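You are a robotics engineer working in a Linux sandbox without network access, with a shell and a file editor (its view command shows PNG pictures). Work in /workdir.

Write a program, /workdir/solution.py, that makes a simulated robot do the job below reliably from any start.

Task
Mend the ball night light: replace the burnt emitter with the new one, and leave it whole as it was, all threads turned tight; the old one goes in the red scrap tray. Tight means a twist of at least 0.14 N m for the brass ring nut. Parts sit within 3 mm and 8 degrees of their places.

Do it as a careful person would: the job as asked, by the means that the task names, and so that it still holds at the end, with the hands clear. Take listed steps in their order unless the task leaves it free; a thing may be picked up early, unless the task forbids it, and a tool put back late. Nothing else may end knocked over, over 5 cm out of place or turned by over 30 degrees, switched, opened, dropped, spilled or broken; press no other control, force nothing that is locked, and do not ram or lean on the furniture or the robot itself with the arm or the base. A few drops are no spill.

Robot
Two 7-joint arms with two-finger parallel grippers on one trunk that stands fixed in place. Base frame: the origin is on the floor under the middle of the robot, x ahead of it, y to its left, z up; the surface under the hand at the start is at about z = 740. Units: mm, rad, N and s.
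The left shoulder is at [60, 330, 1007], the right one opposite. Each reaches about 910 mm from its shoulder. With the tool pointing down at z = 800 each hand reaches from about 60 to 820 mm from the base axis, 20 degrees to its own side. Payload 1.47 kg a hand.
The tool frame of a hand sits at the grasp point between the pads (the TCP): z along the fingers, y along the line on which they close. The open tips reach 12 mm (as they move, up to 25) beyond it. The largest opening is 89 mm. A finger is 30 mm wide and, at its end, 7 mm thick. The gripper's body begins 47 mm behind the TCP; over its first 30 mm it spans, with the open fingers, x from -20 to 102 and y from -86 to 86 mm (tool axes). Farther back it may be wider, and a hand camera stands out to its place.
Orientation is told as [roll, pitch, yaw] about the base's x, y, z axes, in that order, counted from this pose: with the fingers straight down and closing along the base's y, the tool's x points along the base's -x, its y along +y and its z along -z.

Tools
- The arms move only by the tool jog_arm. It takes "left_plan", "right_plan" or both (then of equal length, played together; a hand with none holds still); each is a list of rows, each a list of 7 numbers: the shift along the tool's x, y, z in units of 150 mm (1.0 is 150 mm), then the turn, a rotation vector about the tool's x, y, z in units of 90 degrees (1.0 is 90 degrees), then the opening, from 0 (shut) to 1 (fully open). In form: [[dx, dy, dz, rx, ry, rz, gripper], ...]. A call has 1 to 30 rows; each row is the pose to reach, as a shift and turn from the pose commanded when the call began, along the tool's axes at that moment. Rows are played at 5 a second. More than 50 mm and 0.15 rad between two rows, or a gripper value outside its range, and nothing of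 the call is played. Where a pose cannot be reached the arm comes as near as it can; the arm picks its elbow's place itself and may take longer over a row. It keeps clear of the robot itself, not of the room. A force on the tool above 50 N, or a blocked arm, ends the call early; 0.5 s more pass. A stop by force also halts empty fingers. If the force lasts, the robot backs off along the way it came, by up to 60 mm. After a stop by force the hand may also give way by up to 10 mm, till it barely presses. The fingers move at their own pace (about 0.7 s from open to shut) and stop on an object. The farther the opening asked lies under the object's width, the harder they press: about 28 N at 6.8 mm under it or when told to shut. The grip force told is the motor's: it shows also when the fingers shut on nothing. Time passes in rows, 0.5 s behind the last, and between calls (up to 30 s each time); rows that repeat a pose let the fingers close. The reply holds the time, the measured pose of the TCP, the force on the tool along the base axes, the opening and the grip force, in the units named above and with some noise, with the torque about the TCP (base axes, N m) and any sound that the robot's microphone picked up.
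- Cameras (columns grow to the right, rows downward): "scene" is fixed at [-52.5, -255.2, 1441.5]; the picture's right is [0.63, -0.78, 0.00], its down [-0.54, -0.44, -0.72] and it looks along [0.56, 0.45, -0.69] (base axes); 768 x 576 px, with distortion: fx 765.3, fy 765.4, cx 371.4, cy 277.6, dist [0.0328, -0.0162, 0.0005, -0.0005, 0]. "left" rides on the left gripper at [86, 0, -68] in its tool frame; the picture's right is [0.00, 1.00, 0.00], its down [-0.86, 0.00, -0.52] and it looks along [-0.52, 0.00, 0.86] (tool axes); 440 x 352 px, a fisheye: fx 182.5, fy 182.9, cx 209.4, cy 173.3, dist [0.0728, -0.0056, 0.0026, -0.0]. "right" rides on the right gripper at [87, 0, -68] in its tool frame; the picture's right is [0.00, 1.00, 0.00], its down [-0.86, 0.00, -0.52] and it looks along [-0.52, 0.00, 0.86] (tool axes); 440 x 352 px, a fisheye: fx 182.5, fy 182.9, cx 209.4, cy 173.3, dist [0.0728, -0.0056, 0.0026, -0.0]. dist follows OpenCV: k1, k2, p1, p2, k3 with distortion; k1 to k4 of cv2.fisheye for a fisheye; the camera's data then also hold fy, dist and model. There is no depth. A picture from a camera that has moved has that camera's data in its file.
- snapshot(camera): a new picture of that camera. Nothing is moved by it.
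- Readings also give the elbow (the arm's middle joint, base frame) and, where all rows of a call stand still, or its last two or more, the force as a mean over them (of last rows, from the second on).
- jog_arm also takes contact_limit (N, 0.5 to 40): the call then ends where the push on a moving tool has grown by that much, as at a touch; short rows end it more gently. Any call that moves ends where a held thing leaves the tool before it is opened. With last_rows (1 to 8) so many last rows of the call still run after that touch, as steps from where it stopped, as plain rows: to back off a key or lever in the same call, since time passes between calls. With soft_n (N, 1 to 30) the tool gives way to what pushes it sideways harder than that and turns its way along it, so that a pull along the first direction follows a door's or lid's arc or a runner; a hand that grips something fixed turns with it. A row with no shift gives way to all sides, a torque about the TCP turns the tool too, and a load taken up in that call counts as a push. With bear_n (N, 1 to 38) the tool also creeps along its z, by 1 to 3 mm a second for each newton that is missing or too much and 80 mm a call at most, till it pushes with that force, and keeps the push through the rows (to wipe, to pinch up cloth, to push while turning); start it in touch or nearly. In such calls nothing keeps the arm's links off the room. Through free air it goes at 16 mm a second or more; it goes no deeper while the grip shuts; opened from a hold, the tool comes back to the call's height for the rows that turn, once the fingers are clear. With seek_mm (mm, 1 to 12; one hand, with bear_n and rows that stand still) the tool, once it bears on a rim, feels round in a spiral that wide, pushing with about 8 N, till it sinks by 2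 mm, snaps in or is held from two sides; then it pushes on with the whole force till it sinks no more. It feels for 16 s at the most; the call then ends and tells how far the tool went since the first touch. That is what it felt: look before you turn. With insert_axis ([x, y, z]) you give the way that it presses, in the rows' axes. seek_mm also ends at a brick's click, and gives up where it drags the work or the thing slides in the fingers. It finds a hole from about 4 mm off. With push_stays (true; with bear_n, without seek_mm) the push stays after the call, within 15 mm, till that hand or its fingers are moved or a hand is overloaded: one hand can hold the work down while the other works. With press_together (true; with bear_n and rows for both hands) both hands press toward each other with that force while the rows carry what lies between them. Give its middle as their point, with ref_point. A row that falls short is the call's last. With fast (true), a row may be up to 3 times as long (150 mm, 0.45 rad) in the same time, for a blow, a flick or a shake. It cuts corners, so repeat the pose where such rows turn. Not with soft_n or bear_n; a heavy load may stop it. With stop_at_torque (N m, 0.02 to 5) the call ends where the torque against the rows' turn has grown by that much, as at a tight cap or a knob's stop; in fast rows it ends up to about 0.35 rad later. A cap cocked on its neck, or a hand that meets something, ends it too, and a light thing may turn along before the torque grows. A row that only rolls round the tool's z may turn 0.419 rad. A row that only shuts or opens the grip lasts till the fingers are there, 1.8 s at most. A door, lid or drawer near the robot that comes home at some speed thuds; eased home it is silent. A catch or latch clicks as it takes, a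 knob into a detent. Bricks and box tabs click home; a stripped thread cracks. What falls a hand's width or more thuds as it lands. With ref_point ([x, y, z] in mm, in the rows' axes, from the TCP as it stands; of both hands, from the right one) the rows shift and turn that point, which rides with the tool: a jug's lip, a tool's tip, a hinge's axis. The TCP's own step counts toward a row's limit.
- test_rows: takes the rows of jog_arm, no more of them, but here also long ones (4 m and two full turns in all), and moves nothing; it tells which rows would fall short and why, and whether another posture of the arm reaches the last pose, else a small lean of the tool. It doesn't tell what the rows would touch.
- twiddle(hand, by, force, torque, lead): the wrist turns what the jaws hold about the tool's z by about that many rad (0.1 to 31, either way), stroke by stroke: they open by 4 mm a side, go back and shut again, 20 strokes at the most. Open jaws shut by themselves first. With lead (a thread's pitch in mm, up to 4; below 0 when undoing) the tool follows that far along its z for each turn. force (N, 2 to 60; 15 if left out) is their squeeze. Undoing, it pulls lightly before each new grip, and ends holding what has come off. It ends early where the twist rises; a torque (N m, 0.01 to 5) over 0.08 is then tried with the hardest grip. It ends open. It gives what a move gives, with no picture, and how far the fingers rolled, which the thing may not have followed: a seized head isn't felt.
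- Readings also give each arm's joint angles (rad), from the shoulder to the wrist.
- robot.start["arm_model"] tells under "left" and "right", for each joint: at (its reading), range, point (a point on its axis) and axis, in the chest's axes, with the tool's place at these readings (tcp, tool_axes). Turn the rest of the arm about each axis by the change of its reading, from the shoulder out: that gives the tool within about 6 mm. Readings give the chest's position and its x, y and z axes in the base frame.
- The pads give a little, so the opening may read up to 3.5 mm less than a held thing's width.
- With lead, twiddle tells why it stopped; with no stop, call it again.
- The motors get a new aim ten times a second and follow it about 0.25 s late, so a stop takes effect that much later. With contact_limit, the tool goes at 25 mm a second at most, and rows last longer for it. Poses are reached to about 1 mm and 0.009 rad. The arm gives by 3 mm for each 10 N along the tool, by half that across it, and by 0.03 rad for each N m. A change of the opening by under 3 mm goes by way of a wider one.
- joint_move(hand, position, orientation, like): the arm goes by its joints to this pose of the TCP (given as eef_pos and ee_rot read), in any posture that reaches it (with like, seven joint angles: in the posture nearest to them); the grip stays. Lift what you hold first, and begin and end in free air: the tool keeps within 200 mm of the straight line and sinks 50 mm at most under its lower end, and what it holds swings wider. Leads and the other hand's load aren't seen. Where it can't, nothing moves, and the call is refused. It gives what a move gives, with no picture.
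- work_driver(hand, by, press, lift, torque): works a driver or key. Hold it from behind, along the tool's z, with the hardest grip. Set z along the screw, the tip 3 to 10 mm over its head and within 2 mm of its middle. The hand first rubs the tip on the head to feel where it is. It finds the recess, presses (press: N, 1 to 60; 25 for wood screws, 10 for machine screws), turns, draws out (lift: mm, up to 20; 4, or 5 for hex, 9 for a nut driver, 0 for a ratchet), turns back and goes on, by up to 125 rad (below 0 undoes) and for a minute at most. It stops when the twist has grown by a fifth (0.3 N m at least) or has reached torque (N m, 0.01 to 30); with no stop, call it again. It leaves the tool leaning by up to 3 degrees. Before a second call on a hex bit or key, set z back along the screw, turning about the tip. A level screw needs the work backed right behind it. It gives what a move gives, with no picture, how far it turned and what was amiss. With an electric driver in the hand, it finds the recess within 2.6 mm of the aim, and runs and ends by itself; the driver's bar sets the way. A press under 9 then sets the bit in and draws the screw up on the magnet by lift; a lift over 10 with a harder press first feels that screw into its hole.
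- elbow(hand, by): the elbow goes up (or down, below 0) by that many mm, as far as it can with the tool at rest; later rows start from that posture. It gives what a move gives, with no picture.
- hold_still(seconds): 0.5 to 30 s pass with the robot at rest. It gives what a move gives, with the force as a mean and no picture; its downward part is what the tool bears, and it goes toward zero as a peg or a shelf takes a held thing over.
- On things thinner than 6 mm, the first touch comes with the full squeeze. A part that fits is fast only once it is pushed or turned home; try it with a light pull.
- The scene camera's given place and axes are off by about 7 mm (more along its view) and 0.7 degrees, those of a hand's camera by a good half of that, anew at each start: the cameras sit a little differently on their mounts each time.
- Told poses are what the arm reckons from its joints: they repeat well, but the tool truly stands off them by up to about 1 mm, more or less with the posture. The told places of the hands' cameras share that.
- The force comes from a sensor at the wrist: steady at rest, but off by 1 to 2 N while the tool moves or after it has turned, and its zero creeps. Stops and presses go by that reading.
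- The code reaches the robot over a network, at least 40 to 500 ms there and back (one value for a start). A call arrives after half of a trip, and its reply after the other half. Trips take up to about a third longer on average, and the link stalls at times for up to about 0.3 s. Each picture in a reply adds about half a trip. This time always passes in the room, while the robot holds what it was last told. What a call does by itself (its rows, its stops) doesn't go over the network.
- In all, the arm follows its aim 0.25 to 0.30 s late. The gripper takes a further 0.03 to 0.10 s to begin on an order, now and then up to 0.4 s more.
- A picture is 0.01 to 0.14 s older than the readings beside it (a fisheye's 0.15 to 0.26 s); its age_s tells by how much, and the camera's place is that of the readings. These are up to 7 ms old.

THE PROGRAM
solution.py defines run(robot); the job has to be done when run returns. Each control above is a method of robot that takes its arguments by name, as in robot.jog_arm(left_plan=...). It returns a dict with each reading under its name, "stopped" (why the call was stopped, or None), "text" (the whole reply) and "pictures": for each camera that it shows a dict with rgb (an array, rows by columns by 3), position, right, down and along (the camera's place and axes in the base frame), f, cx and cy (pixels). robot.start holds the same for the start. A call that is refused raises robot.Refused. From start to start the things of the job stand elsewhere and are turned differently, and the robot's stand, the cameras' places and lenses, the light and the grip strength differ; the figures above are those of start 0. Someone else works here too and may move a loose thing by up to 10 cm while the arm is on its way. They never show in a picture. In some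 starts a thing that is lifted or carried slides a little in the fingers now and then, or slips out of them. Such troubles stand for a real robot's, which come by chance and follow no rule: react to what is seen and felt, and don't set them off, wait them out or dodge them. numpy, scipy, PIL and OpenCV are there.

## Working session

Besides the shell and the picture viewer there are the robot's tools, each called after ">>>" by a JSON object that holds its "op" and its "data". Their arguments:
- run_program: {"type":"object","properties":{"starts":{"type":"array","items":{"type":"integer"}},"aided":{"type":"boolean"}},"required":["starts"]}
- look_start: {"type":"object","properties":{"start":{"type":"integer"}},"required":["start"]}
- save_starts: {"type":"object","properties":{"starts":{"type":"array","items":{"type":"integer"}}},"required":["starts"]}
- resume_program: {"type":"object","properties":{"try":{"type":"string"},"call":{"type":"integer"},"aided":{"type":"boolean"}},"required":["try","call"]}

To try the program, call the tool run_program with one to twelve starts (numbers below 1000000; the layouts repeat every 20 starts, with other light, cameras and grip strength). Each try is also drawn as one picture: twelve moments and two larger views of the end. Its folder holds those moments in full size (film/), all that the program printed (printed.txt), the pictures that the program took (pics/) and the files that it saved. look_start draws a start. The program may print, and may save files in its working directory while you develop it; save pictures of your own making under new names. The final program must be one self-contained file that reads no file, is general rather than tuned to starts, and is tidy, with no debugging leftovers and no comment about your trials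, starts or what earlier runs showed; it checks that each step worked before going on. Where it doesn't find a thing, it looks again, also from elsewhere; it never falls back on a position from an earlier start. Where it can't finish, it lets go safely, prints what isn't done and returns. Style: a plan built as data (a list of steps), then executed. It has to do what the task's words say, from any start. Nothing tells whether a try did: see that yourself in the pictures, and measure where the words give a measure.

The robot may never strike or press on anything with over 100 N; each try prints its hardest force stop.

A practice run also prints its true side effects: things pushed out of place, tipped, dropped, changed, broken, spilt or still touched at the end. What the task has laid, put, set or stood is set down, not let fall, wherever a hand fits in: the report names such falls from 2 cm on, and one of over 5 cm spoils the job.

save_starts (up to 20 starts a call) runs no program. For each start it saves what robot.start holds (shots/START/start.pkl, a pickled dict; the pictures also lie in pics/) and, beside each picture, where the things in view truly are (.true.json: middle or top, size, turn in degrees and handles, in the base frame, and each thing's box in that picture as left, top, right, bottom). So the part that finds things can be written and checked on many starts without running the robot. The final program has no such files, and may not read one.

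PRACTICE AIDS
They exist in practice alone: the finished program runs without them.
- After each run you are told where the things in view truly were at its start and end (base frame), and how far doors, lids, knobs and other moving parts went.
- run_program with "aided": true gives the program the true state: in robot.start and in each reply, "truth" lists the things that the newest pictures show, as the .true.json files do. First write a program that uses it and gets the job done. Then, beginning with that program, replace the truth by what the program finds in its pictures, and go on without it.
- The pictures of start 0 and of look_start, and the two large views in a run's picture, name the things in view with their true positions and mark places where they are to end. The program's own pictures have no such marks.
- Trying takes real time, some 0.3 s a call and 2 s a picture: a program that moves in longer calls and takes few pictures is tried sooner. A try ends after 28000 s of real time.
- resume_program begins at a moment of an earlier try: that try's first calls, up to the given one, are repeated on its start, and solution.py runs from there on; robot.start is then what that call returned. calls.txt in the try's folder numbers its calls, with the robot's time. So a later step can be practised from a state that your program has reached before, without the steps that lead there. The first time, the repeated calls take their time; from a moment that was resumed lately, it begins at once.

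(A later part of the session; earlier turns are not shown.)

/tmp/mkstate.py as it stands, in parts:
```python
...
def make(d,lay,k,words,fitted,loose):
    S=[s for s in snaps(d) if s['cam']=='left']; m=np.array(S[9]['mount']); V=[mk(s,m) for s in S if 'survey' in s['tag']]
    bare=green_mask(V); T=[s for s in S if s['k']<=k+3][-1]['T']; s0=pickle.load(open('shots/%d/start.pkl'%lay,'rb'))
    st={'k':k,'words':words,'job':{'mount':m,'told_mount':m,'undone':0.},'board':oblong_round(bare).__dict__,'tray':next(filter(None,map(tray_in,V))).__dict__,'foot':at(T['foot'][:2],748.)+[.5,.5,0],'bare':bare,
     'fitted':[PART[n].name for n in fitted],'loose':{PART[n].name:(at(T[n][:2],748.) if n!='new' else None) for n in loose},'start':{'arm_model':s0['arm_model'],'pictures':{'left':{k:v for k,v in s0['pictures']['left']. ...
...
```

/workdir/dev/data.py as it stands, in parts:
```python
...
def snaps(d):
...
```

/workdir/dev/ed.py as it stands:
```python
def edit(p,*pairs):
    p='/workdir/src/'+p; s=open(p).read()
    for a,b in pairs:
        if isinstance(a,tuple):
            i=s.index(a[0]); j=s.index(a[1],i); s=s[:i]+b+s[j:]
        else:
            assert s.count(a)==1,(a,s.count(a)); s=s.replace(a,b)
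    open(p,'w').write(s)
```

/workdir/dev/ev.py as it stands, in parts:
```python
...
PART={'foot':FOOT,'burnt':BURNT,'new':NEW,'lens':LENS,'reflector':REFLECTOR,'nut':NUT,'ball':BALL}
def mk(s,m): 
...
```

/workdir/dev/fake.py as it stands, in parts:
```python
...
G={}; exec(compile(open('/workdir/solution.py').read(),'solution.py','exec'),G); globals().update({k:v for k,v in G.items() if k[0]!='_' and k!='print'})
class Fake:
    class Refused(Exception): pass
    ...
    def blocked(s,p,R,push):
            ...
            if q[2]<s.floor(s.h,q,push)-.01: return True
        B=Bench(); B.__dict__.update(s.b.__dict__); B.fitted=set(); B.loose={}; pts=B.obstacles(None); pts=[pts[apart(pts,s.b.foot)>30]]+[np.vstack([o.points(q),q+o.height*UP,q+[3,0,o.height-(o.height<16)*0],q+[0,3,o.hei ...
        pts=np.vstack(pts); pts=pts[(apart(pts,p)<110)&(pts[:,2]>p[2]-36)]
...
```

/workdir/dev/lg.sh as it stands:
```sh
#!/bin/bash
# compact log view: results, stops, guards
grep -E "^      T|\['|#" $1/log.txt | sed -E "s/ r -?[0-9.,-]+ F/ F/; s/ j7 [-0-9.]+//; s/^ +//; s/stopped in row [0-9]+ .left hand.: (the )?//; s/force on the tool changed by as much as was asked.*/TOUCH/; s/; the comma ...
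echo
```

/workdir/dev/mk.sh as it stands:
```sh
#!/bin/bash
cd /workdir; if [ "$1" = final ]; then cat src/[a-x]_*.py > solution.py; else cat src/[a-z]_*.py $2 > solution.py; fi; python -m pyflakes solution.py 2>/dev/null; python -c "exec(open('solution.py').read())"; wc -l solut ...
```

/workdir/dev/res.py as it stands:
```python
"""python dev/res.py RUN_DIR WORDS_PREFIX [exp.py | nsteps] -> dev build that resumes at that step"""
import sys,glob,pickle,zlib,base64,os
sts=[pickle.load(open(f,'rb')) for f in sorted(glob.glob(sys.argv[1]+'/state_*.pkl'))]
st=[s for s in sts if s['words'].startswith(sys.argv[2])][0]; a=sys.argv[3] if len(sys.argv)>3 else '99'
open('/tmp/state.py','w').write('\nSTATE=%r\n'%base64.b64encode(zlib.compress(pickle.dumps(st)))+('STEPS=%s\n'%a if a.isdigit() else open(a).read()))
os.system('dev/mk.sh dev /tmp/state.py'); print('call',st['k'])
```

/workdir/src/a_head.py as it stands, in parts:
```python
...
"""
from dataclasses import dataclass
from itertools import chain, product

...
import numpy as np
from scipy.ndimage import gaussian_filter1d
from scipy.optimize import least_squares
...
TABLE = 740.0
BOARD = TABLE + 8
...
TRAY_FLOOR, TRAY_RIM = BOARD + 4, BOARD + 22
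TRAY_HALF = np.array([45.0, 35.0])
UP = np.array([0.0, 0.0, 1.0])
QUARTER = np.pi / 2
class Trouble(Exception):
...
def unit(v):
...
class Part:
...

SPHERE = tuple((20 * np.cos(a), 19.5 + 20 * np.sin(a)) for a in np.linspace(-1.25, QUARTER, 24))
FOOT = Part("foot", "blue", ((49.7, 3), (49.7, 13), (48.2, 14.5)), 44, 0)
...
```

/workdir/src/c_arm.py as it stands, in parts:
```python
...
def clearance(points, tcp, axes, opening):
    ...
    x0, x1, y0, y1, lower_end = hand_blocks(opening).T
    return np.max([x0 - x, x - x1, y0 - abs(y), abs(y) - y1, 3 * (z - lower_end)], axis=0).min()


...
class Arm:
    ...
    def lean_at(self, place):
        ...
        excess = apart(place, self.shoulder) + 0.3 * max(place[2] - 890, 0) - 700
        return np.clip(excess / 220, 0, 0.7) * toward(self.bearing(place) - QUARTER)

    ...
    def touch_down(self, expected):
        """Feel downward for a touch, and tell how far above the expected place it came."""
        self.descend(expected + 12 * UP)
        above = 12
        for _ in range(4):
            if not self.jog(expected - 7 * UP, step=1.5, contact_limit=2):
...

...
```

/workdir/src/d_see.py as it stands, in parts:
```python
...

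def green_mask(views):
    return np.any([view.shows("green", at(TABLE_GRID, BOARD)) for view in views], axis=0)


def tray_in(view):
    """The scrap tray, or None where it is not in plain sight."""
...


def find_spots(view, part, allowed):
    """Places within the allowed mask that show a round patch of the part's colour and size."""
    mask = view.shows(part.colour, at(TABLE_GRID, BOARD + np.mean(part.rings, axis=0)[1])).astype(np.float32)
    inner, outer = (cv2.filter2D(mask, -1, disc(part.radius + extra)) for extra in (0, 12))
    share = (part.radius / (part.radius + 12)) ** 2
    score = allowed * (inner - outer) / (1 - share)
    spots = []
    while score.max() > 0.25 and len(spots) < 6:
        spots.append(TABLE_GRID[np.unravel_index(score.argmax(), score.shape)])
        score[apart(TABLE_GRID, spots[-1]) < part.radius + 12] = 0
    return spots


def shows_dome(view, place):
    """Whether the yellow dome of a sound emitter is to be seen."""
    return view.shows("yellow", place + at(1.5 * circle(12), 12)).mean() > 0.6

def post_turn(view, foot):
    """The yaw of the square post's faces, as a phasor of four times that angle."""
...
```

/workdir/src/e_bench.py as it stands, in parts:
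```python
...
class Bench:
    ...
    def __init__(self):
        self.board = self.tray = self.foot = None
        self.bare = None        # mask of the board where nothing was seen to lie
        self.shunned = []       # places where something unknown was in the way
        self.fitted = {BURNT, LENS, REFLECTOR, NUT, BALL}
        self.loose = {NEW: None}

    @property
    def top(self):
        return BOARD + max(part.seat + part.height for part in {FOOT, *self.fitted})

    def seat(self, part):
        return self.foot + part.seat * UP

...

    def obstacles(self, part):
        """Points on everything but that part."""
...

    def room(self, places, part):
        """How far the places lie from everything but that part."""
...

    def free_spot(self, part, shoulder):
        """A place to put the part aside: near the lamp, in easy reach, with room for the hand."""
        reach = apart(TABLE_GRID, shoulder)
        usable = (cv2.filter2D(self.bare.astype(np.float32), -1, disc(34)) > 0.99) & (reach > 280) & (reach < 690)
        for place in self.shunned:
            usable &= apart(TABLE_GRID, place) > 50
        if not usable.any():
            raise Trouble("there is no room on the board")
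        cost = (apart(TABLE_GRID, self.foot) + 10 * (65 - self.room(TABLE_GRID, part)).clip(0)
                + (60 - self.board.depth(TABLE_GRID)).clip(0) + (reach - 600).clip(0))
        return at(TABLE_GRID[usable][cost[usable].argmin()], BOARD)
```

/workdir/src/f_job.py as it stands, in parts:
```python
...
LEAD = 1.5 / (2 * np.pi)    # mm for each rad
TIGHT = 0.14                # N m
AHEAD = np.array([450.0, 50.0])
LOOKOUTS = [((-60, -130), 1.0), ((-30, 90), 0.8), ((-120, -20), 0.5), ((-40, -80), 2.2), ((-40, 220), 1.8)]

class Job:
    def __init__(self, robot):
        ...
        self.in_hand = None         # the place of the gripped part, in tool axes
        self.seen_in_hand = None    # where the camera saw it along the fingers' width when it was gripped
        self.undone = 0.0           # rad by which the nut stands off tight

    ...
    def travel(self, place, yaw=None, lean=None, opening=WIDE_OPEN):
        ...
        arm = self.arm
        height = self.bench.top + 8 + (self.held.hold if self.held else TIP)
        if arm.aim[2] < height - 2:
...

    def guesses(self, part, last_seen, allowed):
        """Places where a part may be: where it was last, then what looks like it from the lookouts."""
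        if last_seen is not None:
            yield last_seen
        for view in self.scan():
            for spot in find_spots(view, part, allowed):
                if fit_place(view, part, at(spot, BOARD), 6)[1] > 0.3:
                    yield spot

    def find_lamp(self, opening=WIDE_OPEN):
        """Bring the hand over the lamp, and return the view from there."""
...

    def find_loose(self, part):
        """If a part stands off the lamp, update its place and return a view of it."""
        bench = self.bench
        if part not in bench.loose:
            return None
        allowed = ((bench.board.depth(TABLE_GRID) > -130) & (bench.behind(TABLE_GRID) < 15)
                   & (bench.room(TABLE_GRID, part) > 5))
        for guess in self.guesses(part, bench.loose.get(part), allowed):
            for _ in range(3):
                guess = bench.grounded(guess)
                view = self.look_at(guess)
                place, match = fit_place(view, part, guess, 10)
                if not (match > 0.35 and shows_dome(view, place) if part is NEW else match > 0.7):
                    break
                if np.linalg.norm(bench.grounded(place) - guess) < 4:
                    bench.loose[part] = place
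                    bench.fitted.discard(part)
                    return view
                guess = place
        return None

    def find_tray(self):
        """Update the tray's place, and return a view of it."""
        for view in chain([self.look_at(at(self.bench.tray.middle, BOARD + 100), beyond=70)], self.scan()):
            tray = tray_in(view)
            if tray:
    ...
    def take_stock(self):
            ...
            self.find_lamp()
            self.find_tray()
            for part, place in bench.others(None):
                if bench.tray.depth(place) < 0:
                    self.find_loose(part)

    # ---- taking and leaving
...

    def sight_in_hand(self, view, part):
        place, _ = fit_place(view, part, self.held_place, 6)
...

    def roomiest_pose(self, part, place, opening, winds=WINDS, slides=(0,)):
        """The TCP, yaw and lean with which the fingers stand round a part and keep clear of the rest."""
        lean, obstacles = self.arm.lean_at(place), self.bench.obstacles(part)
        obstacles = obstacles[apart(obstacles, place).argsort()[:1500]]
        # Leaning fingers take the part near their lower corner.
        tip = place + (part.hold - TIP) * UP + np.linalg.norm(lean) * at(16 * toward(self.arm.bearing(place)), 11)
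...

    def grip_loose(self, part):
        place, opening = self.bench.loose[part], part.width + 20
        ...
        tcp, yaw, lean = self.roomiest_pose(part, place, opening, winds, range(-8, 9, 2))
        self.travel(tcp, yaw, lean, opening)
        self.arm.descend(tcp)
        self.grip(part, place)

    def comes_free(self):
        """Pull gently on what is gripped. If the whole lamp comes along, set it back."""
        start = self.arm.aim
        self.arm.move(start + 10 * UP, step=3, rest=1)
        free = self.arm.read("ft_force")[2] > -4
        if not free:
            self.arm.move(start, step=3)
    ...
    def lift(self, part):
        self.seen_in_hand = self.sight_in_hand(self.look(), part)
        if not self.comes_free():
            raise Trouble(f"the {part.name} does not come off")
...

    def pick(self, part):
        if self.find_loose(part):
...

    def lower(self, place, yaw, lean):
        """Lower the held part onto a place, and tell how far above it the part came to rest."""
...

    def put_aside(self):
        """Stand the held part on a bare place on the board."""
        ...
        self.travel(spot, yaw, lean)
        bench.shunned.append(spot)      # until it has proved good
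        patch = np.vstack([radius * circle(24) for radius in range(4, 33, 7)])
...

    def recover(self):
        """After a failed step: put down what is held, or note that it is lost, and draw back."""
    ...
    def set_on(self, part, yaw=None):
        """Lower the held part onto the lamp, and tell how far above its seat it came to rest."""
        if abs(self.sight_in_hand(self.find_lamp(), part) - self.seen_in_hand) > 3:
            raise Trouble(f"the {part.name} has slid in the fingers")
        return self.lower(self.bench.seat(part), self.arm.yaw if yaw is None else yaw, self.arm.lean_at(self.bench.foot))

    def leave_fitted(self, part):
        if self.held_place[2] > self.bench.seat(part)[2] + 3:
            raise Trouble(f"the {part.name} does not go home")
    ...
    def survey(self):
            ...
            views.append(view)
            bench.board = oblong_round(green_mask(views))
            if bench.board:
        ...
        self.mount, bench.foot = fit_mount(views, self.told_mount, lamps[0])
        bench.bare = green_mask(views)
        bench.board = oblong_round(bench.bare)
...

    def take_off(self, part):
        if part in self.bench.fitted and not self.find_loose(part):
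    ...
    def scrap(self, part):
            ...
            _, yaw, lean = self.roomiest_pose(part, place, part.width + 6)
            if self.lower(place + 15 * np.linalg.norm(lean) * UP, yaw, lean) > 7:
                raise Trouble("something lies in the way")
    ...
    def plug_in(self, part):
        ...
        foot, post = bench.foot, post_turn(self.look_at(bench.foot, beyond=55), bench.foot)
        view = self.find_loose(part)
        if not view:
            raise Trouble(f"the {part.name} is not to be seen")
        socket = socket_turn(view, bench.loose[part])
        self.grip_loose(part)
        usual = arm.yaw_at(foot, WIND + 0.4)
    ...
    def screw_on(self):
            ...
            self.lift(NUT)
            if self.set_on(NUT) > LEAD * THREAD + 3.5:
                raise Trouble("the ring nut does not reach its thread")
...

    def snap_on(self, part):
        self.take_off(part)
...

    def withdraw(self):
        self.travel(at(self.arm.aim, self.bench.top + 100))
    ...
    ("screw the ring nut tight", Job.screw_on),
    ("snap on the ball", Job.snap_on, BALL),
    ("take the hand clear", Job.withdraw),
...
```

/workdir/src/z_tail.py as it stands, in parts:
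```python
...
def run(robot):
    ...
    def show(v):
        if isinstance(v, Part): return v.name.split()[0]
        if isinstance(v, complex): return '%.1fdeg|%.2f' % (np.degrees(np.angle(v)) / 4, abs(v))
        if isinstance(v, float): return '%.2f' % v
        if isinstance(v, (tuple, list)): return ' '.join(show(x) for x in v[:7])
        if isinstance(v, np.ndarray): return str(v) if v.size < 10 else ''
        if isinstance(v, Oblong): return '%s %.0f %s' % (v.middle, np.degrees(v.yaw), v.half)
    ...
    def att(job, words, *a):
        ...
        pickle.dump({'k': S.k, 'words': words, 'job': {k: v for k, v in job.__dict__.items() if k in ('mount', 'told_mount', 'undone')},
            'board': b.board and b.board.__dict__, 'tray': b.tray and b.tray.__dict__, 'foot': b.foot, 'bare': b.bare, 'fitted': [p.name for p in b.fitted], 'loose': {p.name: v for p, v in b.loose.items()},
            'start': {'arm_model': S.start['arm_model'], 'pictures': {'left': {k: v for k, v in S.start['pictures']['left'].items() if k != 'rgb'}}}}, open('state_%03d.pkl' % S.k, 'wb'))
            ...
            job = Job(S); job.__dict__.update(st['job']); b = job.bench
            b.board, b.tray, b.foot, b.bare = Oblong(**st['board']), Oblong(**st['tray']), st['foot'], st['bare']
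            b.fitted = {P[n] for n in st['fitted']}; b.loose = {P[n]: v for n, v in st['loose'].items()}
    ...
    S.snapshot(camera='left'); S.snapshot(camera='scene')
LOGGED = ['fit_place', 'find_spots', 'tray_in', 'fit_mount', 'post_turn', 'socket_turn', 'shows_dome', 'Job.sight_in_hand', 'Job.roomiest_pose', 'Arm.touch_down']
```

View /tmp/a.png

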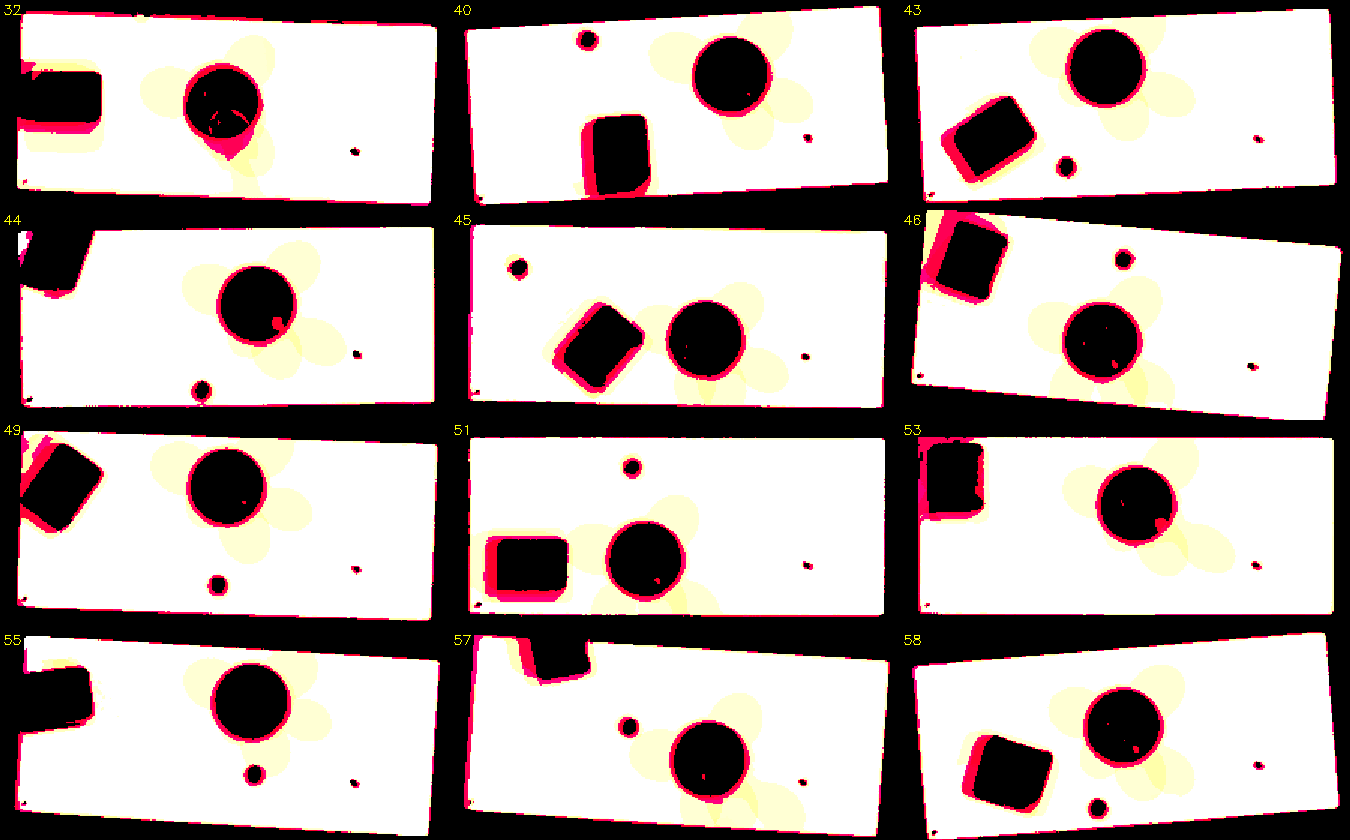

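```bash
cd /workdir && dev/lg.sh runs/021_start51 | sed -n '/## put back the refl/,/## screw/p' | cut -c1-150 | head -48; dev/lg.sh runs/021_start40 | grep -A6 "## take off the refl" | cut -c1-220
```

```text
## put back the reflector | lens 455 65 802 -102 0 796
# fit reflector [490. 174. 748.] -> [490.7 173.9 748.] 1.00
# roomiest_pose reflector [490.7 173.9 748.] -> [490.7 173.9 778.] 0.95 [-0. -0.]
## !! Could not put back the reflector: the reflector is not between the fingers | reflector 484 253 767 -81 0 748
# fit foot [453.8 64.9 748.] -> [454. 65.1 748.] 0.96
# tray_in -> [460. -82.] 90 [45. 35.]
# fit ball [404. 168. 748.] -> [404.1 167.7 748.] 1.00
# fit ring [360. -26. 748.] -> [360.8 -26.1 748.] 0.93
# fit reflector [490.7 173.9 748.] -> [492.8 170. 748.] 0.15
# find_spots reflector -> [494. 274.] [416. 190.] [162. -238.] [166. 2.] [168. -30.] [174. -80.]
# fit reflector [494. 274. 748.] -> [487.3 255. 748.] 0.38
# fit reflector [494. 274. 748.] -> [483.9 272.4 748.] 0.15
# fit reflector [416. 190. 748.] -> [412. 180.4 748.] 0.67
# fit reflector [416. 190. 748.] -> [412. 192.1 748.] 0.05
# fit reflector [162. -238. 748.] -> [162.5 -231.1 748.] 0.42
# fit reflector [162. -238. 740.] -> [171.5 -238.6 740.] 0.13
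# fit reflector [166. 2. 748.] -> [159.9 -1.2 748.] 0.07
# fit reflector [168. -30. 748.] -> [165.3 -35.4 748.] 0.05
# fit reflector [174. -80. 748.] -> [184.2 -83.6 748.] 0.29
# find_spots reflector -> [492. 260.] [196. 158.] [172. 204.] [166. 406.] [164. 360.] [162. 236.]
# fit reflector [492. 260. 748.] -> [486.4 254. 748.] 0.63
# fit reflector [492. 260. 748.] -> [482.9 252.8 748.] 0.40
# fit reflector [196. 158. 748.] -> [186.1 160.7 748.] 0.36
# fit reflector [196. 158. 740.] -> [189.8 154.2 740.] 0.08
# fit reflector [172. 204. 748.] -> [170. 203.9 748.] 0.38
# fit reflector [172. 204. 740.] -> [181.8 203. 740.] 0.13
# fit reflector [166. 406. 748.] -> [164.8 415.3 748.] 0.43
## !! Could not put back the reflector: the left arm does not reach [149. 453. 841.]
# fit foot [454. 65.1 748.] -> [454.4 64.9 748.] 0.98
# tray_in -> [462. -82.] 90 [45. 35.]
# fit ball [404.1 167.7 748.] -> [404.3 168.3 748.] 1.00
# fit ring [360.8 -26.1 748.] -> [361.5 -25.6 748.] 1.00
# fit reflector [490.7 173.9 748.] -> [492.7 183.8 748.] 0.05
# find_spots reflector -> [496. 272.] [168. -234.] [164. 256.] [170. -38.] [420. 188.] [180. -84.]
# fit reflector [496. 272. 748.] -> [491.1 257.2 748.] 0.66
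# fit reflector [496. 272. 748.] -> [504.8 275.4 748.] 0.07
# fit reflector [168. -234. 748.] -> [162.3 -232.2 748.] 0.32
# fit reflector [168. -234. 740.] -> [173.4 -238.4 740.] 0.18
# fit reflector [164. 256. 748.] -> [164.1 258.8 748.] 0.27
# fit reflector [170. -38. 748.] -> [173.9 -43.8 748.] 0.07
# fit reflector [420. 188. 748.] -> [412.8 180.7 748.] 0.67
# fit reflector [420. 188. 748.] -> [412.7 197.4 748.] 0.13
# fit reflector [180. -84. 748.] -> [185. -78.5 748.] 0.23
# find_spots reflector -> [494. 262.] [170. 212.] [196. 158.] [162. 430.] [168. 376.] [162. 268.]
# fit reflector [494. 262. 748.] -> [490.2 254.1 748.] 0.63
# fit reflector [494. 262. 748.] -> [484.4 257.2 748.] 0.33
# fit reflector [170. 212. 748.] -> [170.4 207. 748.] 0.28
# fit reflector [196. 158. 748.] -> [186.6 159.5 748.] 0.23
## take off the reflector | nut 363 -30 756 169 0 748
# fit foot [382.9 83.1 748.] -> [383. 82.8 748.] 1.00 | reflector 383 83 803 -40 0 784
# fit reflector [383. 82.8 784.] -> [383.6 83.4 784.] 0.34
# sight_in_hand reflector -> -0.79
# roomiest_pose reflector [482. 142. 748.] -> [482. 142. 778.] 0.88 [-0. -0.] | lens 383 83 802 -41 0 796 | reflector 483 142 835 -27 0 816 | burnt 383 83 793 -41 0 786
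88 take_off/put_aside/lower/touch_down l t167.8 481.6,141.9,777.8 F 0.1,0,0.1 Tz 0.01 w 31.3 g 18.2 ['TOUCH
# touch_down [482.1 142.1 777.8] -> -0.00
```

```bash
cd /workdir && python - <<'E'
exec(open('dev/ed.py').read())
edit('a_head.py',("from dataclasses import dataclass\n","from contextlib import suppress\nfrom dataclasses import dataclass\n"))
edit('c_arm.py',("""        self.descend(expected + 12 * UP)
        above = 12
""","""        with suppress(Trouble):
            self.descend(expected + 12 * UP)
        above = np.inf
"""))
edit('d_see.py',
(("def green_mask(views):","def tray_in"),'''def green_share(views):
    """For each cell of the table, in what share of the views that have it in sight it is green."""
    cells = at(TABLE_GRID, BOARD)
    return sum(view.shows("green", cells) for view in views) / sum(view.sample(cells)[1] for view in views).clip(1)


'''),
(("def find_spots","def shows_dome"),'''def find_spots(view, part, allowed):
    """Places within the allowed mask that show the part's colour and outline, the likeliest first."""
    mask = view.shows(part.colour, at(TABLE_GRID, BOARD + np.mean(part.rings, axis=0)[1])).astype(np.float32)
    inner, outer = (cv2.filter2D(mask, -1, disc(part.radius + extra)) for extra in (0, 12))
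    share = (part.radius / (part.radius + 12)) ** 2
    score = allowed * (inner - outer) / (1 - share)
    fits = []
    while score.max() > 0.2 and len(fits) < 8:
        spot = TABLE_GRID[np.unravel_index(score.argmax(), score.shape)]
        score[apart(TABLE_GRID, spot) < part.radius + 12] = 0
        fits.append(fit_place(view, part, at(spot, BOARD), 0.7 * part.height))
    return [place for place, match in sorted(fits, key=lambda fit: -fit[1]) if match > 0.4]


'''),
("def post_turn",'''def find_hole(view, place):
    """The directions from the ball's middle in which its dark hole is seen."""
    middle = place + BALL_MIDDLE * UP
    spokes = unit(BALL.points(place) - middle)
    spokes = spokes[spokes @ unit(view.origin - middle) > 0.45]
    colours, in_sight = view.sample(middle + BALL.radius * spokes, view.smooth)
    light = colours.mean(axis=1)
    return spokes[in_sight & (light < 0.45 * np.median(light))]


def post_turn'''))
edit('a_head.py',("SPHERE = tuple((20 * np.cos(a), 19.5 + 20","BALL_MIDDLE = 19.5\nSPHERE = tuple((20 * np.cos(a), BALL_MIDDLE + 20"))
E
cat > /tmp/b.py <<'E'
exec(open('dev/ev.py').read())
import collections
R=collections.defaultdict(list); t0=time.time()
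for d in sys.argv[1:]:
    S=[s for s in snaps(d) if s['cam']=='left']; m=np.array(S[12]['mount']); V=[mk(s,m) for s in S if 'survey' in s['tag']]
    b=Bench(); b.board=oblong_round(green_share(V)>0); b.tray=next(filter(None,map(tray_in,V)))
    for i,s in enumerate(S[7:-1],7):
        if not ('scan' in s['tag'] or 'find_tray' in s['tag']): continue
        T=s['T']; b.foot=at(T['foot'][:2],748.); v=mk(s,m)
        b.loose={PART[n]:at(T[n][:2],748.) for n in PART if n in T and n!='foot' and T[n][5]<752 and T[n][4]<10}
        for p,q in b.loose.items():
            if not v.sample(p.points(q))[1].all(): continue
            al=(b.board.depth(TABLE_GRID)>-130)&(b.behind(TABLE_GRID)<15)&(b.room(TABLE_GRID,p)>5)&(apart(TABLE_GRID,(60,330))>230)
            f=find_spots(v,p,al); e=[apart(x,q) for x in f]; k=[j for j,x in enumerate(e) if x<8]
            R[p.name].append('%d:%s/%d'%(apart(q,v.origin),k[0] if k else '-',len(f)))
for k,v in R.items(): print(k,' '.join(sorted(v,key=lambda x:int(x.split(':')[0]))))
print(time.time()-t0)
E
python /tmp/b.py runs/021_start{43,44,45,46,49,51,55,57,58} runs/020_start{21,22,27,28,30}
```

```text
new emitter 60:0/4 61:0/4 115:0/4 115:0/6 115:0/2 115:0/3 115:0/5 116:0/4 120:0/4 122:0/4 133:0/3 134:0/3 154:0/3 157:0/5 171:0/2 171:0/2 177:0/6 178:0/7 187:0/7 200:0/3 202:0/4 202:0/2 203:0/4 283:0/4 283:0/4
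reflector 91:0/1 105:0/2 106:0/2 129:0/4 139:0/3 141:0/2 145:0/4 145:0/3 162:0/4 162:0/4 163:0/3 180:1/5 203:0/1 203:0/1 203:0/2 203:0/3 205:0/4 225:1/4 225:0/4 226:0/4 229:0/4 230:0/4 251:1/5 273:1/3 274:1/3 274:0/4 275:-/2 296:0/2 297:0/3 308:0/3 308:0/3 311:0/7 311:0/6 317:0/4 333:0/5 334:0/5 334:0/2 347:1/2 349:1/2 363:0/4 363:0/3 364:0/4
ring nut 33:0/1 96:0/1 96:0/1 96:0/1 97:0/1 97:0/1 97:0/1 98:0/1 98:0/1 100:0/1 100:0/1 101:0/1 111:0/2 119:0/1 119:0/1 124:0/1 125:0/1 136:0/1 136:0/1 141:0/1 141:0/1 141:0/1 143:0/1 145:0/1 147:0/1 158:0/1 160:0/1 193:0/1 193:0/1 194:0/1 198:0/1 204:0/1 204:0/1 216:0/1 217:0/1 228:0/1 273:0/1 274:0/1 302:0/1 356:0/1 356:0/1 369:0/1
ball 76:0/1 101:0/3 101:0/1 101:0/1 114:0/2 126:0/1 142:0/3 142:0/4 205:0/2 206:0/3 230:0/3 248:0/2 248:0/2 249:0/1 253:0/2 255:0/2 262:0/4 262:0/3 262:0/2 263:0/4 263:0/4 264:0/4 266:0/5 267:0/4 271:0/3 271:0/3 301:0/3 301:0/3 301:0/2 305:0/1 307:0/1 313:0/3 315:0/3 315:0/4 316:0/4 317:0/4 317:0/1 317:0/1 346:0/3 346:0/2 353:0/2 353:0/2 370:0/3 371:0/3 377:-/2 378:0/2
lens 112:0/3 128:0/2 129:0/2 158:0/5 167:0/4 168:0/5 222:0/3 231:1/3 241:0/3 242:0/2 255:2/5 258:0/5 288:0/2 290:0/1 325:0/4 325:0/5 326:0/3 343:0/3 345:-/4 395:-/4 396:0/6 405:0/3 413:0/6 413:0/4
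44.42603898048401
```

```bash
cd /workdir && python - <<'E'
exec(open('dev/ed.py').read())
edit('d_see.py',(("def find_hole","def post_turn"),'''def find_hole(view, place):
    """The directions from the ball's middle in which a dark spot with a light surround is seen."""
    middle = place + BALL_MIDDLE * UP
    spokes = unit(BALL.points(place) - middle)
    spokes = spokes[spokes @ unit(view.origin - middle) > 0.4]
    light = view.sample(middle + BALL.radius * spokes, view.smooth)[0].mean(axis=1)
    surround = np.where(abs(spokes @ spokes.T - 0.87) < 0.03, light, np.inf).min(axis=1)
    return spokes[light < 0.55 * surround]


'''))
edit('e_bench.py',
("""        self.bare = None        # mask of the board where nothing was seen to lie
        self.shunned = []       # places where something unknown was in the way
""","""        self.clutter = None     # mask of the cells on the board where something else is in the way
"""),
(("    def obstacles","    def room"),'''    def vacant(self, places, part):
        """Whether neither the lamp's neck nor another part is known to stand at the places."""
        return np.min([apart(places, place) for _, place in [(FOOT, self.foot), *self.others(part)]], axis=0) > 20

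    def obstacles(self, part, near):
        """Points on everything near a place but that part."""
        rims = [Oblong(self.tray.middle, self.tray.yaw, TRAY_HALF - wall).border(90) for wall in (0, 5)]
        border, cells = self.board.border(600), TABLE_GRID[::4, ::4]
        leaflet = [at(border[self.behind(border) > -1] + (25 + rise / 2) * self.backward, TABLE + rise)
                   for rise in range(20, 160, 30)]
        points = np.vstack([FOOT.points(self.foot), self.foot + at(20 * circle(36), self.top - BOARD),
                            at(np.vstack(rims), TRAY_RIM), at(TABLE_GRID[self.clutter], BOARD + 8),
                            at(border, BOARD), at(cells[self.board.depth(cells) > 0], BOARD), *leaflet,
                            *(other.points(place) for other, place in self.others(part))])
        return points[(apart(points, near) < 130) & (points[:, 2] > near[2])]

'''),
(("    def free_spot","        return at(TABLE_GRID[usable]"),'''    def free_spot(self, part, shoulder):
        """A place to put the part aside: beside the lamp, in easy reach, with room for the hand."""
        reach, room, depth = apart(TABLE_GRID, shoulder), self.room(TABLE_GRID, part), self.board.depth(TABLE_GRID)
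        bare = CELL * distance_transform_edt(~self.clutter)
        usable = (np.min([room, depth, bare], axis=0) > part.radius + 10) & (reach > 300) & (reach < 690)
        if not usable.any():
            raise Trouble("there is no room on the board")
        cost = (apart(TABLE_GRID, self.foot) + 0.4 * abs(reach - min(apart(self.foot, shoulder), 600))
                + 10 * (65 - room).clip(0) + 3 * (50 - bare).clip(0) + 2 * (60 - depth).clip(0))
'''))
edit('a_head.py',("import gaussian_filter1d","import distance_transform_edt, gaussian_filter1d"))
edit('c_arm.py',("np.clip(excess / 220, 0, 0.7)","np.clip(excess / 220, 0, MOST_LEAN)"),("GIVE = ","MOST_LEAN = 0.7                         # rad\nGIVE = "))
edit('f_job.py',
("TIGHT = 0.14                # N m\n","TIGHT = 0.14                # N m\nMOST_SLIDE = 18             # how far a part can sink in the fingers and still be held\n"),
("        self.seen_in_hand = None    # where the camera saw it along the fingers' width when it was gripped\n",""),
("(self.held.hold if self.held else TIP)","(self.held.hold + MOST_SLIDE if self.held else TIP)"),
(("    def guesses","    def find_lamp"),'''    def guesses(self, part, last_seen, allowed):
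        """Places where a part may be: where it was last, then what looks like it from higher up."""
        if last_seen is not None:
            yield last_seen
            yield from find_spots(self.look_at(at(last_seen, BOARD + 180)), part, allowed)[:3]
        for view in self.scan():
            yield from find_spots(view, part, allowed)[:3]

'''),
(("    def find_loose","    def find_tray"),'''    def find_loose(self, part):
        """If a part stands off the lamp, update its place and return a view of it."""
        bench = self.bench
        if part not in bench.loose:
            return None
        allowed = ((bench.board.depth(TABLE_GRID) > -130) & (bench.behind(TABLE_GRID) < 15)
                   & (apart(TABLE_GRID, self.arm.shoulder) > 210) & bench.vacant(TABLE_GRID, part))
        for guess in self.guesses(part, bench.loose[part], allowed):
            for _ in range(3):
                guess = bench.grounded(guess)
                view = self.look_at(guess)
                place, match = fit_place(view, part, guess, 10)
                alike = match > 0.35 and shows_dome(view, place) if part is NEW else match > 0.7
                if not (alike and bench.vacant(place, part)):
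                    break
                if np.linalg.norm(bench.grounded(place) - guess) < 4:
                    bench.loose[part] = place
                    bench.fitted.discard(part)
                    return view
                guess = place
        if part not in bench.fitted:
            raise Trouble(f"the {part.name} is not to be seen")
        return None

'''),
("""                if bench.tray.depth(place) < 0:
                    self.find_loose(part)
""","""                if not (part is BURNT and bench.tray.depth(place) > 0):
                    self.find_loose(part)
"""),
(("    def sight_in_hand","    def roomiest_pose"),""),
("""self.bench.obstacles(part)
        obstacles = obstacles[apart(obstacles, place).argsort()[:1500]]
""","""self.bench.obstacles(part, place)
"""),
(("    def grip_loose","        self.travel(tcp, yaw, lean, opening)"),'''    def grip_loose(self, part, winds=WINDS):
        place, opening = self.bench.loose[part], part.width + 20
        winds = [np.pi] if self.arm.lean_at(place).any() else winds
        tcp, yaw, lean = self.roomiest_pose(part, place, opening, winds, range(-10, 11, 2))
'''),
("        self.seen_in_hand = self.sight_in_hand(self.look(), part)\n",""),
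(("    def pick","    def lower"),'''    def pick(self, part, winds=WINDS):
        if self.find_loose(part):
            self.grip_loose(part, winds)
        else:
            self.grip_fitted(part)
        self.lift(part)

'''),
(("        bench.shunned.append(spot)","    def recover"),'''        patch = apart(TABLE_GRID, spot) < 30
        if self.look().shows("green", at(TABLE_GRID[patch], BOARD)).mean() < 0.75:
            bench.clutter |= apart(TABLE_GRID, spot) < 10
            raise Trouble("something lies in the way")
        self.set_down(spot, yaw, lean)

    def roll_ball(self, wind, angle):
        """Tip the ball, so that the side goes down which faces away from the camera when it is taken."""
        arm = self.arm
        self.pick(BALL, [wind])
        place = self.bench.grounded(self.held_place)
        yaw, lean = arm.yaw_at(place, np.pi), angle * toward(arm.bearing(place) - QUARTER)
        self.in_hand += BALL_MIDDLE * UP @ (arm.axes - tool_axes(yaw, lean))
        self.set_down(place, yaw, lean)

    def right_ball(self):
        """Roll the loose ball till its hole shows, and then till the hole is underneath."""
        for _ in range(6):
            self.find_loose(BALL)
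            place = self.bench.loose[BALL]
            spokes = np.vstack([find_hole(self.look_at(place, wind, beyond=-80), place)
                                for wind in np.linspace(0.5, 5.7, 6)])
            if len(spokes) > 2:
                x, y, z = unit(spokes.sum(axis=0))
                wind = np.clip((np.arctan2(y, x) - self.arm.bearing(place)) % (2 * np.pi), 0.2, 6.1)
                rolls = int(np.arccos(-z) / 0.8) + 1
                for number in range(rolls):
                    self.roll_ball(np.pi if number else wind, np.arccos(-z) / rolls)
                return
            self.roll_ball(np.pi, MOST_LEAN)

'''),
("    def put_aside(self):",'''    def set_down(self, place, yaw, lean, spread=18):
        if self.lower(place, yaw, lean) > MOST_SLIDE:
            raise Trouble("something lies in the way")
        self.bench.loose[self.held] = place
        self.release(spread)

    def put_aside(self):'''),
(("        if abs(self.sight_in_hand(self.find_lamp()","        return self.lower(self.bench.seat"),'''        view = self.find_lamp()
        seen, match = fit_place(view, part, self.held_place, 8)
        if match > 0.75 and apart(seen, self.held_place) > 3.5:
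            raise Trouble(f"the {part.name} has slid in the fingers")
'''),
("bench.board = oblong_round(green_mask(views))","bench.board = oblong_round(green_share(views) > 0)"),
(("        bench.bare = green_mask(views)","    def take_off"),'''        green = green_share(views)
        bench.board = oblong_round(green > 0.5)
        bench.tray = next(filter(None, map(tray_in, views)), None)
        if not bench.tray:
            raise Trouble("the scrap tray is not to be seen")
        bench.clutter = (green <= 0.5) & (bench.board.depth(TABLE_GRID) > 8) & (bench.room(TABLE_GRID, NEW) > 20)

    def lay_ready(self, part):
        """See that a part stands flat on the board, where the hand can take it from straight above."""
        self.find_loose(part)
        place = self.bench.loose[part]
        if self.bench.board.depth(place) < part.radius or self.arm.lean_at(place).any():
            self.grip_loose(part)
            self.lift(part)
            self.put_aside()

'''),
(("            if self.lower(place + 15","        self.find_tray()\n        if bench.tray.depth"),'''            self.set_down(place + 15 * np.linalg.norm(lean) * UP, yaw, lean, spread=6)
'''),
("""        view = self.find_loose(part)
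        if not view:
            raise Trouble(f"the {part.name} is not to be seen")
        socket = socket_turn(view, bench.loose[part])
""","""        socket = socket_turn(self.find_loose(part), bench.loose[part])
"""),
("LEAD * THREAD + 3.5","LEAD * THREAD + MOST_SLIDE"),
(("    def snap_on","    def withdraw"),'''    def snap_on(self):
        self.take_off(BALL)
        self.pick(BALL)
        snaps = self.arm.snaps_heard
        self.set_on(BALL)
        self.arm.press(7)
        if self.arm.snaps_heard == snaps:
            if self.above_seat > 4:
                self.put_aside()
                self.right_ball()
            raise Trouble("the ball has not snapped on")
        self.leave_fitted(BALL)

'''),
("Job.snap_on, BALL","Job.snap_on"),
("""    def leave_fitted(self, part):
        if self.held_place[2] > self.bench.seat(part)[2] + 3:""","""    @property
    def above_seat(self):
        return self.held_place[2] - self.bench.seat(self.held)[2]

    def leave_fitted(self, part):
        if self.above_seat > 3:"""))
edit('z_tail.py',("'bare': b.bare","'clutter': b.clutter"),("b.foot, b.bare =","b.foot, b.clutter ="),("st['foot'], st['bare']","st['foot'], st['clutter']"),("'Job.sight_in_hand', ","'find_hole', "),("isinstance(v, complex)","isinstance(v, (complex, np.complexfloating))"),("str(v) if v.size < 10 else ''","str(v) if v.size < 10 and v.ndim < 2 else '%dx%s' % (len(v), (100 * v.mean(0)).astype(int)) if v.ndim == 2 and v.shape[1] == 3 and len(v) else ''"))
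edit('c_arm.py',("axis=0).min()","axis=0).min(initial=100)"))
E
sed -i 's/B.fitted=set(); B.loose={}; pts=B.obstacles(None)/B.fitted=set(); B.loose={}; B.clutter=NOCL; pts=B.obstacles(None,at(p,TABLE))/; s/^class Fake:/NOCL=np.zeros(TABLE_GRID.shape[:2],bool)\nclass Fake:/; s/        B=Bench(); B.__dict__.update(s.b.__dict__); B.fitted=set()/        if p[2]>900: return False\n&/' dev/fake.py
dev/mk.sh; cat > /tmp/b.py <<'E'
exec(open('dev/ev.py').read())
for d in sorted(glob.glob('runs/02[01]_*')):
    o=[]
    for s in snaps(d):
        if s['tag']=='plug_in/look_at':
            v=mk(s,np.array(s['mount'])); t=s['T']['foot']; z=post_turn(v,at(t[:2],748.)); o.append('%.1f|%.2f'%(wrap(np.degrees(np.angle(z))/4-t[3],90),abs(z)))
    print(*o,end='; ')
print()
for d in ['runs/022_start45','runs/021_start45','runs/021_start51']:
  for s in snaps(d):
    if s['cam']=='left' and 'ball' in s['T'] and s['T']['ball'][2]<775:
        v=mk(s,np.array(s['mount'])); p=at(s['T']['ball'][:2],748.)
        if v.sample(BALL.points(p))[1].mean()>.7 and apart(p,v.origin)<200:
            h=find_hole(v,p); print(*([s['k'],len(h),unit(h.sum(0))] if len(h) else '.'),end=' ')
E
python /tmp/b.py;  export OMP_NUM_THREADS=1; seq 0 19 | xargs -P2 -I{} python dev/fake.py {} {} 0.012
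```

```text
1248 solution.py
-0.4|0.77; 0.4|0.72; -0.5|0.72; 0.1|0.59; -0.3|0.71; ; ; -0.0|0.73; -0.0|0.72; -1.5|0.69; -0.3|0.70; -0.1|0.65; 0.4|0.71; 0.0|0.65; ; 0.2|0.76; 0.2|0.68; 0.1|0.76; 
. 280 21 [-0.14 -0.29  0.95] . . . . . 303 7 [0.68 0.53 0.5 ] . . . . . . 326 12 [0.56 0.43 0.71] . . . . 343 4 [0.62 0.77 0.13] 345 3 [0.57 0.82 0.1 ] 349 11 [0.58 0.38 0.72] . . 85 17 [-0.7  -0.59  0.41] . . . . . . . . . 280 12 [-0.58 -0.04  0.81] . . . 312 17 [ 0.05 -0.3   0.95] . . . 344 20 [-0.03 -0.28  0.96] . . . . 376 24 [-0.38  0.09  0.92] . . . 408 11 [-0.36  0.05  0.93] . . . . . . . . . 124 2 [ 0.85 -0.44  0.28] . . . . . 182 2 [ 0.87 -0.36  0.34] . . . . . . . . . . . . . . . . . . 296 1 [ 1.    0.09 -0.02] . . . . . . 406 14 [ 0.15 -0.42  0.9 ] . . . . 436 8 [-0.54  0.62  0.57] 1 1 OK 452 259 33 0 0 [] 
0 0 OK 507 305 55 1 5 [] 
3 3 OK 455 269 39 1 2 [] 
2 2 OK 549 342 66 3 6 [] 
5 5 OK 463 280 44 1 4 [] 
4 4 OK 536 330 60 2 5 [] 
6 6 OK 518 315 56 2 5 [] 
7 7 FAIL 352 231 69 6 3 [] (['move ball', 'slip lens', 'slip burnt emitter'], ['Could not put the burnt emitter in the scrap tray: touch', 'Could not put the burnt emitter in the scrap tray: touch'])
8 8 OK 495 289 43 0 4 [] 
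9 9 OK 480 288 47 2 3 [] 
10 10 OK 559 345 65 4 9 [] 
11 11 OK 468 280 43 1 3 [] 
12 12 OK 547 317 50 1 4 ['FALL burnt emitter'] 
14 14 OK 523 303 45 1 5 [] 
13 13 OK 539 323 55 2 5 [] 
15 15 OK 571 361 75 3 8 [] 
16 16 OK 525 314 52 2 5 [] 
17 17 OK 454 271 40 1 2 [] 
18 18 OK 460 268 37 0 2 [] 
19 19 OK 496 297 49 1 3 [] 
```

```bash
cd /workdir && python - <<'E'
exec(open('dev/ed.py').read())
edit('d_see.py',(("def find_hole","def post_turn"),'''def darkest_spot(view, place):
    """How many times darker than its surround the ball's darkest spot is, and its direction from the middle."""
    middle = place + BALL_MIDDLE * UP
    spokes = unit(BALL.points(place) - middle)
    facing = spokes @ unit(view.origin - middle)
    light = view.sample(middle + BALL.radius * spokes, view.smooth)[0].mean(axis=1) + 10
    spots = facing > 0.5
    rings = (abs(spokes[spots] @ spokes.T - 0.87) < 0.03) & (facing > 0.25)
    contrast = np.where(rings, light, np.inf).min(axis=1) / light[spots]
    return contrast.max(), *spokes[spots][contrast.argmax()]


'''))
edit('f_job.py',(("            spokes = np.vstack([find_hole","                wind = np.clip"),'''            contrast, x, y, z = max(darkest_spot(self.look_at(place, wind, beyond=-80), place)
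                                    for wind in np.linspace(0.5, 5.7, 6))
            if contrast > 1.8:
'''))
edit('z_tail.py',("find_hole","darkest_spot"),("isinstance(v, float)","isinstance(v, (float, np.floating))"))
E
dev/mk.sh; cat > /tmp/b.py <<'E'
exec(open('dev/ev.py').read())
for d in ['runs/022_start45','runs/021_start45','runs/021_start51']:
  for s in snaps(d):
    if s['cam']=='left' and 'ball' in s['T'] and s['T']['ball'][2]<775:
        v=mk(s,np.array(s['mount'])); p=at(s['T']['ball'][:2],748.)
        if v.sample(BALL.points(p))[1].mean()>.7 and apart(p,v.origin)<200:
            h=darkest_spot(v,p); print(*([s['k'],np.array(h)] if h[0]>1.3 else '.'),end=' ')
E
python /tmp/b.py; sed -n '/## put the burnt/,$p' /tmp/fk7_7/log.txt | grep -E "#|touch" | cut -c1-130 | head -30
```

```text
1249 solution.py
. 280 [ 1.64  0.68 -0.48  0.56] . . . . . 303 [1.47 0.72 0.61 0.34] . . . . . . . . . . . 343 [1.44 0.63 0.75 0.22] 345 [1.31 0.63 0.75 0.22] 349 [1.71 0.63 0.63 0.45] . . 85 [ 1.55 -0.85  0.4   0.34] . . . . . . . . . 280 [ 1.61 -0.75  0.13  0.65] . . . 312 [ 1.54  0.53 -0.64  0.56] . . . 344 [ 1.61 -0.62  0.43  0.65] . . . . 376 [ 1.55 -0.48  0.68  0.56] . . . 408 [ 1.59 -0.58  0.49  0.65] . . . . . . . . . . . . . . . . . . . . . . . . . . . . . . . . . . . . . . . . . 406 [ 1.58  0.45 -0.77  0.45] . . . . 436 [ 1.58 -0.59  0.59  0.56] ## put the burnt emitter in the scrap tray
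    # fit_place  foot [402.1  93.  748. ] -> [402.1  93.1 748. ] 1.00
    # tray_in  -> [ 330.3 -137.1] 162 [45. 35.]
    # roomiest_pose  burnt [ 330.3 -137.1  752. ] -> [ 330.3 -137.1  780.5] 1.25 [-0. -0.]
134 scrap/set_down/lower/touch_down/descend  l t226 330.3,-137.1,797.4 r -0,0,1.254 F 0,0,0 Tz 0 w 16.0 g 0.1 j7 -0.8 {'contact_li
135 scrap/set_down/lower/touch_down  l t230 330.3,-137.1,773.5 r -0,0,1.254 F 0,0,0 Tz 0 w 16.0 g 0.1 j7 -0.8 {'contact_limit': 2}
## !! Could not put the burnt emitter in the scrap tray: nothing is felt under the hand
    # fit_place  foot [402.1  93.1 748. ] -> [402.1  93.  748. ] 1.00
    # tray_in  -> [ 330.7 -136.9] 162 [45. 35.]
    # fit_place  new [281.3 -29.9 748. ] -> [281.3 -29.9 748. ] 1.00
    # shows_dome  [281.3 -29.9 748. ] -> True
    # fit_place  ball [460.4 167.9 748. ] -> [460.4 167.9 748. ] 1.00
    # fit_place  ring [356.3 -12.  748. ] -> [356.2 -11.9 748. ] 1.00
    # fit_place  reflector [366.2 202.  748. ] -> [366.1 202.2 748. ] 1.00
    # fit_place  lens [446.9  15.8 748. ] -> [447.1  15.9 748. ] 1.00
    # fit_place  burnt [ 330.3 -137.1  752. ] -> [ 332.2 -137.6  752. ] 0.08
    # fit_place  burnt [ 316. -196.  748.] -> [ 315.6 -196.3  748. ] 1.00
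    # fit_place  burnt [484. 210. 748.] -> [481.3 207.7 748. ] 0.47
    # fit_place  burnt [370. 238. 748.] -> [370.5 236.7 748. ] 0.47
    # fit_place  burnt [360. 182. 748.] -> [363.3 181.6 748. ] 0.40
    # fit_place  burnt [428. 130. 748.] -> [424.  130.7 748. ] 0.83
    # fit_place  burnt [404. 128. 748.] -> [401.9 137.7 748. ] 0.58
    # fit_place  burnt [478. 178. 748.] -> [479.1 180.  748. ] 0.22
    # fit_place  burnt [420. 104. 748.] -> [419.8 106.4 748. ] 0.32
    # find_spots  burnt  -> [ 315.6 -196.3  748. ] [424.  130.7 748. ] [401.9 137.7 748. ] [481.3 207.7 748. ] [370.5 236.7 748. ]
    # fit_place  burnt [ 315.6 -196.3  748. ] -> [ 315.9 -196.5  748. ] 1.00
    # fit_place  burnt [ 315.9 -196.5  748. ] -> [ 315.9 -196.6  748. ] 1.00
    # roomiest_pose  burnt [ 315.9 -196.6  748. ] -> [ 315.9 -196.6  776.5] 0.78 [-0. -0.]
161 scrap/pick/grip_loose/descend  l t262 315.9,-196.6,793.7 r -0,-0,0.782 F 0,0,0 Tz 0 w 44.0 g 0.1 j7 -1.2 {'contact_limit': 4} 
## !! Could not put the burnt emitter in the scrap tray: touch
```

```bash
cd /workdir && cat > /tmp/c.py <<'E'
import sys; sys.argv=['x']; __name__='x'
exec(open('dev/fake.py').read())
F=Fake(7,7,0); b=F.b; print(b.tray,b.board,b.foot); b.clutter=NOCL; b.loose={}; b.fitted=set()
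p=np.array([315.9,-196.6,748]); ob=b.obstacles(BURNT,p); print(len(ob))
for yaw in np.arange(-.8,2.4,.2): print(round(yaw,1),[round(clearance(ob,p+28.5*UP+tool_axes(yaw)@[s,0,0],tool_axes(yaw),44),1) for s in (-6,0,6)])
E
python /tmp/c.py | sed 's/np.float64//g'; grep -E "^16[01] " /tmp/fk7_7/log.txt
```

```text
Oblong(middle=array([ 330., -137.]), yaw=(-0.3141592653589793), half=array([45., 35.])) Oblong(middle=array([391.,  53.]), yaw=(-1.7278759594743862), half=array([280., 120.])) [402.  93. 748.]
180
-0.8 [(-8.9), (-8.9), (-8.8)]
-0.6 [(-8.2), (-8.8), (-8.8)]
-0.4 [(-8.6), (-8.9), (-8.9)]
-0.2 [(-8.9), (-8.9), (-8.8)]
-0.0 [(-8.6), (-8.6), (-8.8)]
0.2 [(-8.4), (-8.7), (-8.7)]
0.4 [(-8.6), (-8.3), (-6.8)]
0.6 [(-8.6), (-6.4), (-2.8)]
0.8 [(-7.7), (-3.5), (0.7)]
1.0 [(-3.4), (1.2), (6.0)]
1.2 [(2.7), (8.4), (14.4)]
1.4 [(-0.3), (5.7), (11.7)]
1.6 [(-5.0), (-0.6), (3.6)]
1.8 [(-8.6), (-4.8), (-0.7)]
2.0 [(-8.1), (-7.3), (-4.0)]
2.2 [(-9.0), (-9.0), (-7.4)]
160 scrap/pick/grip_loose/travel  l t260 315.9,-196.6,825.2 r -0,-0,0.782 F 0,0,0 Tz 0 w 44.0 g 0.1 j7 -1.2  
161 scrap/pick/grip_loose/descend  l t262 315.9,-196.6,793.7 r -0,-0,0.782 F 0,0,0 Tz 0 w 44.0 g 0.1 j7 -1.2 {'contact_limit': 4} ['touch']
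```

```bash
cd /workdir && python - <<'E'
exec(open('dev/ed.py').read())
edit('a_head.py',("from contextlib import suppress\n",""))
edit('c_arm.py',("""        with suppress(Trouble):
            self.descend(expected + 12 * UP)
        above = np.inf
        for _ in range(4):
""","""        width, above = self.width, np.inf
        with suppress(Trouble):     # it may come early
            self.descend(expected + 12 * UP)
        for _ in range(4):
            if self.width < width - 4:
                raise Trouble("the part has slipped out")
"""))
edit('a_head.py',("from dataclasses import dataclass\n","from contextlib import suppress\nfrom dataclasses import dataclass\n"))
edit('f_job.py',("(green <= 0.5)","(green < 0.3)"),("oblong_round(green > 0.5)","oblong_round(green > 0.3)"),("contrast > 1.8","contrast > 1.5"),
("""        self.arm.descend(tcp)
        self.grip(part, place)

    def comes_free""","""        try:
            self.arm.descend(tcp)
        except Trouble:
            for side in (1, -1):
                self.bench.shun(tcp + side * (opening / 2 + 5) * self.arm.axes[:, 1])
            raise
        self.grip(part, place)

    def comes_free"""),
("bench.clutter |= apart(TABLE_GRID, spot) < 10","bench.shun(spot)"))
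edit('e_bench.py',("    def obstacles","""    def shun(self, place):
        self.clutter |= apart(TABLE_GRID, place) < 8

    def obstacles"""),("BOARD + 8)","BOARD + 6)"))
E
sed -i "s/bare=green_mask(V);/bare=green_share(V)>.3;/; s/'bare':bare,/'clutter':~bare\&(oblong_round(bare).depth(TABLE_GRID)>8)\&(apart(TABLE_GRID,T['foot'][:2])>70),/" /tmp/mkstate.py; python /tmp/mkstate.py; dev/mk.sh; python dev/fake.py 7 7 0.012; python dev/res.py runs/021_start45 snap
```

```text
{'middle': array([379.21,  61.48]), 'yaw': np.float64(1.5551726259438376), 'half': array([277.5 , 118.67])} {'ball': array([402., 292., 748.]), 'burnt emitter': array([417., -35., 748.])}
1259 solution.py
7 7 OK 525 318 58 2 4 [] 
1262 solution.py
call 274
```

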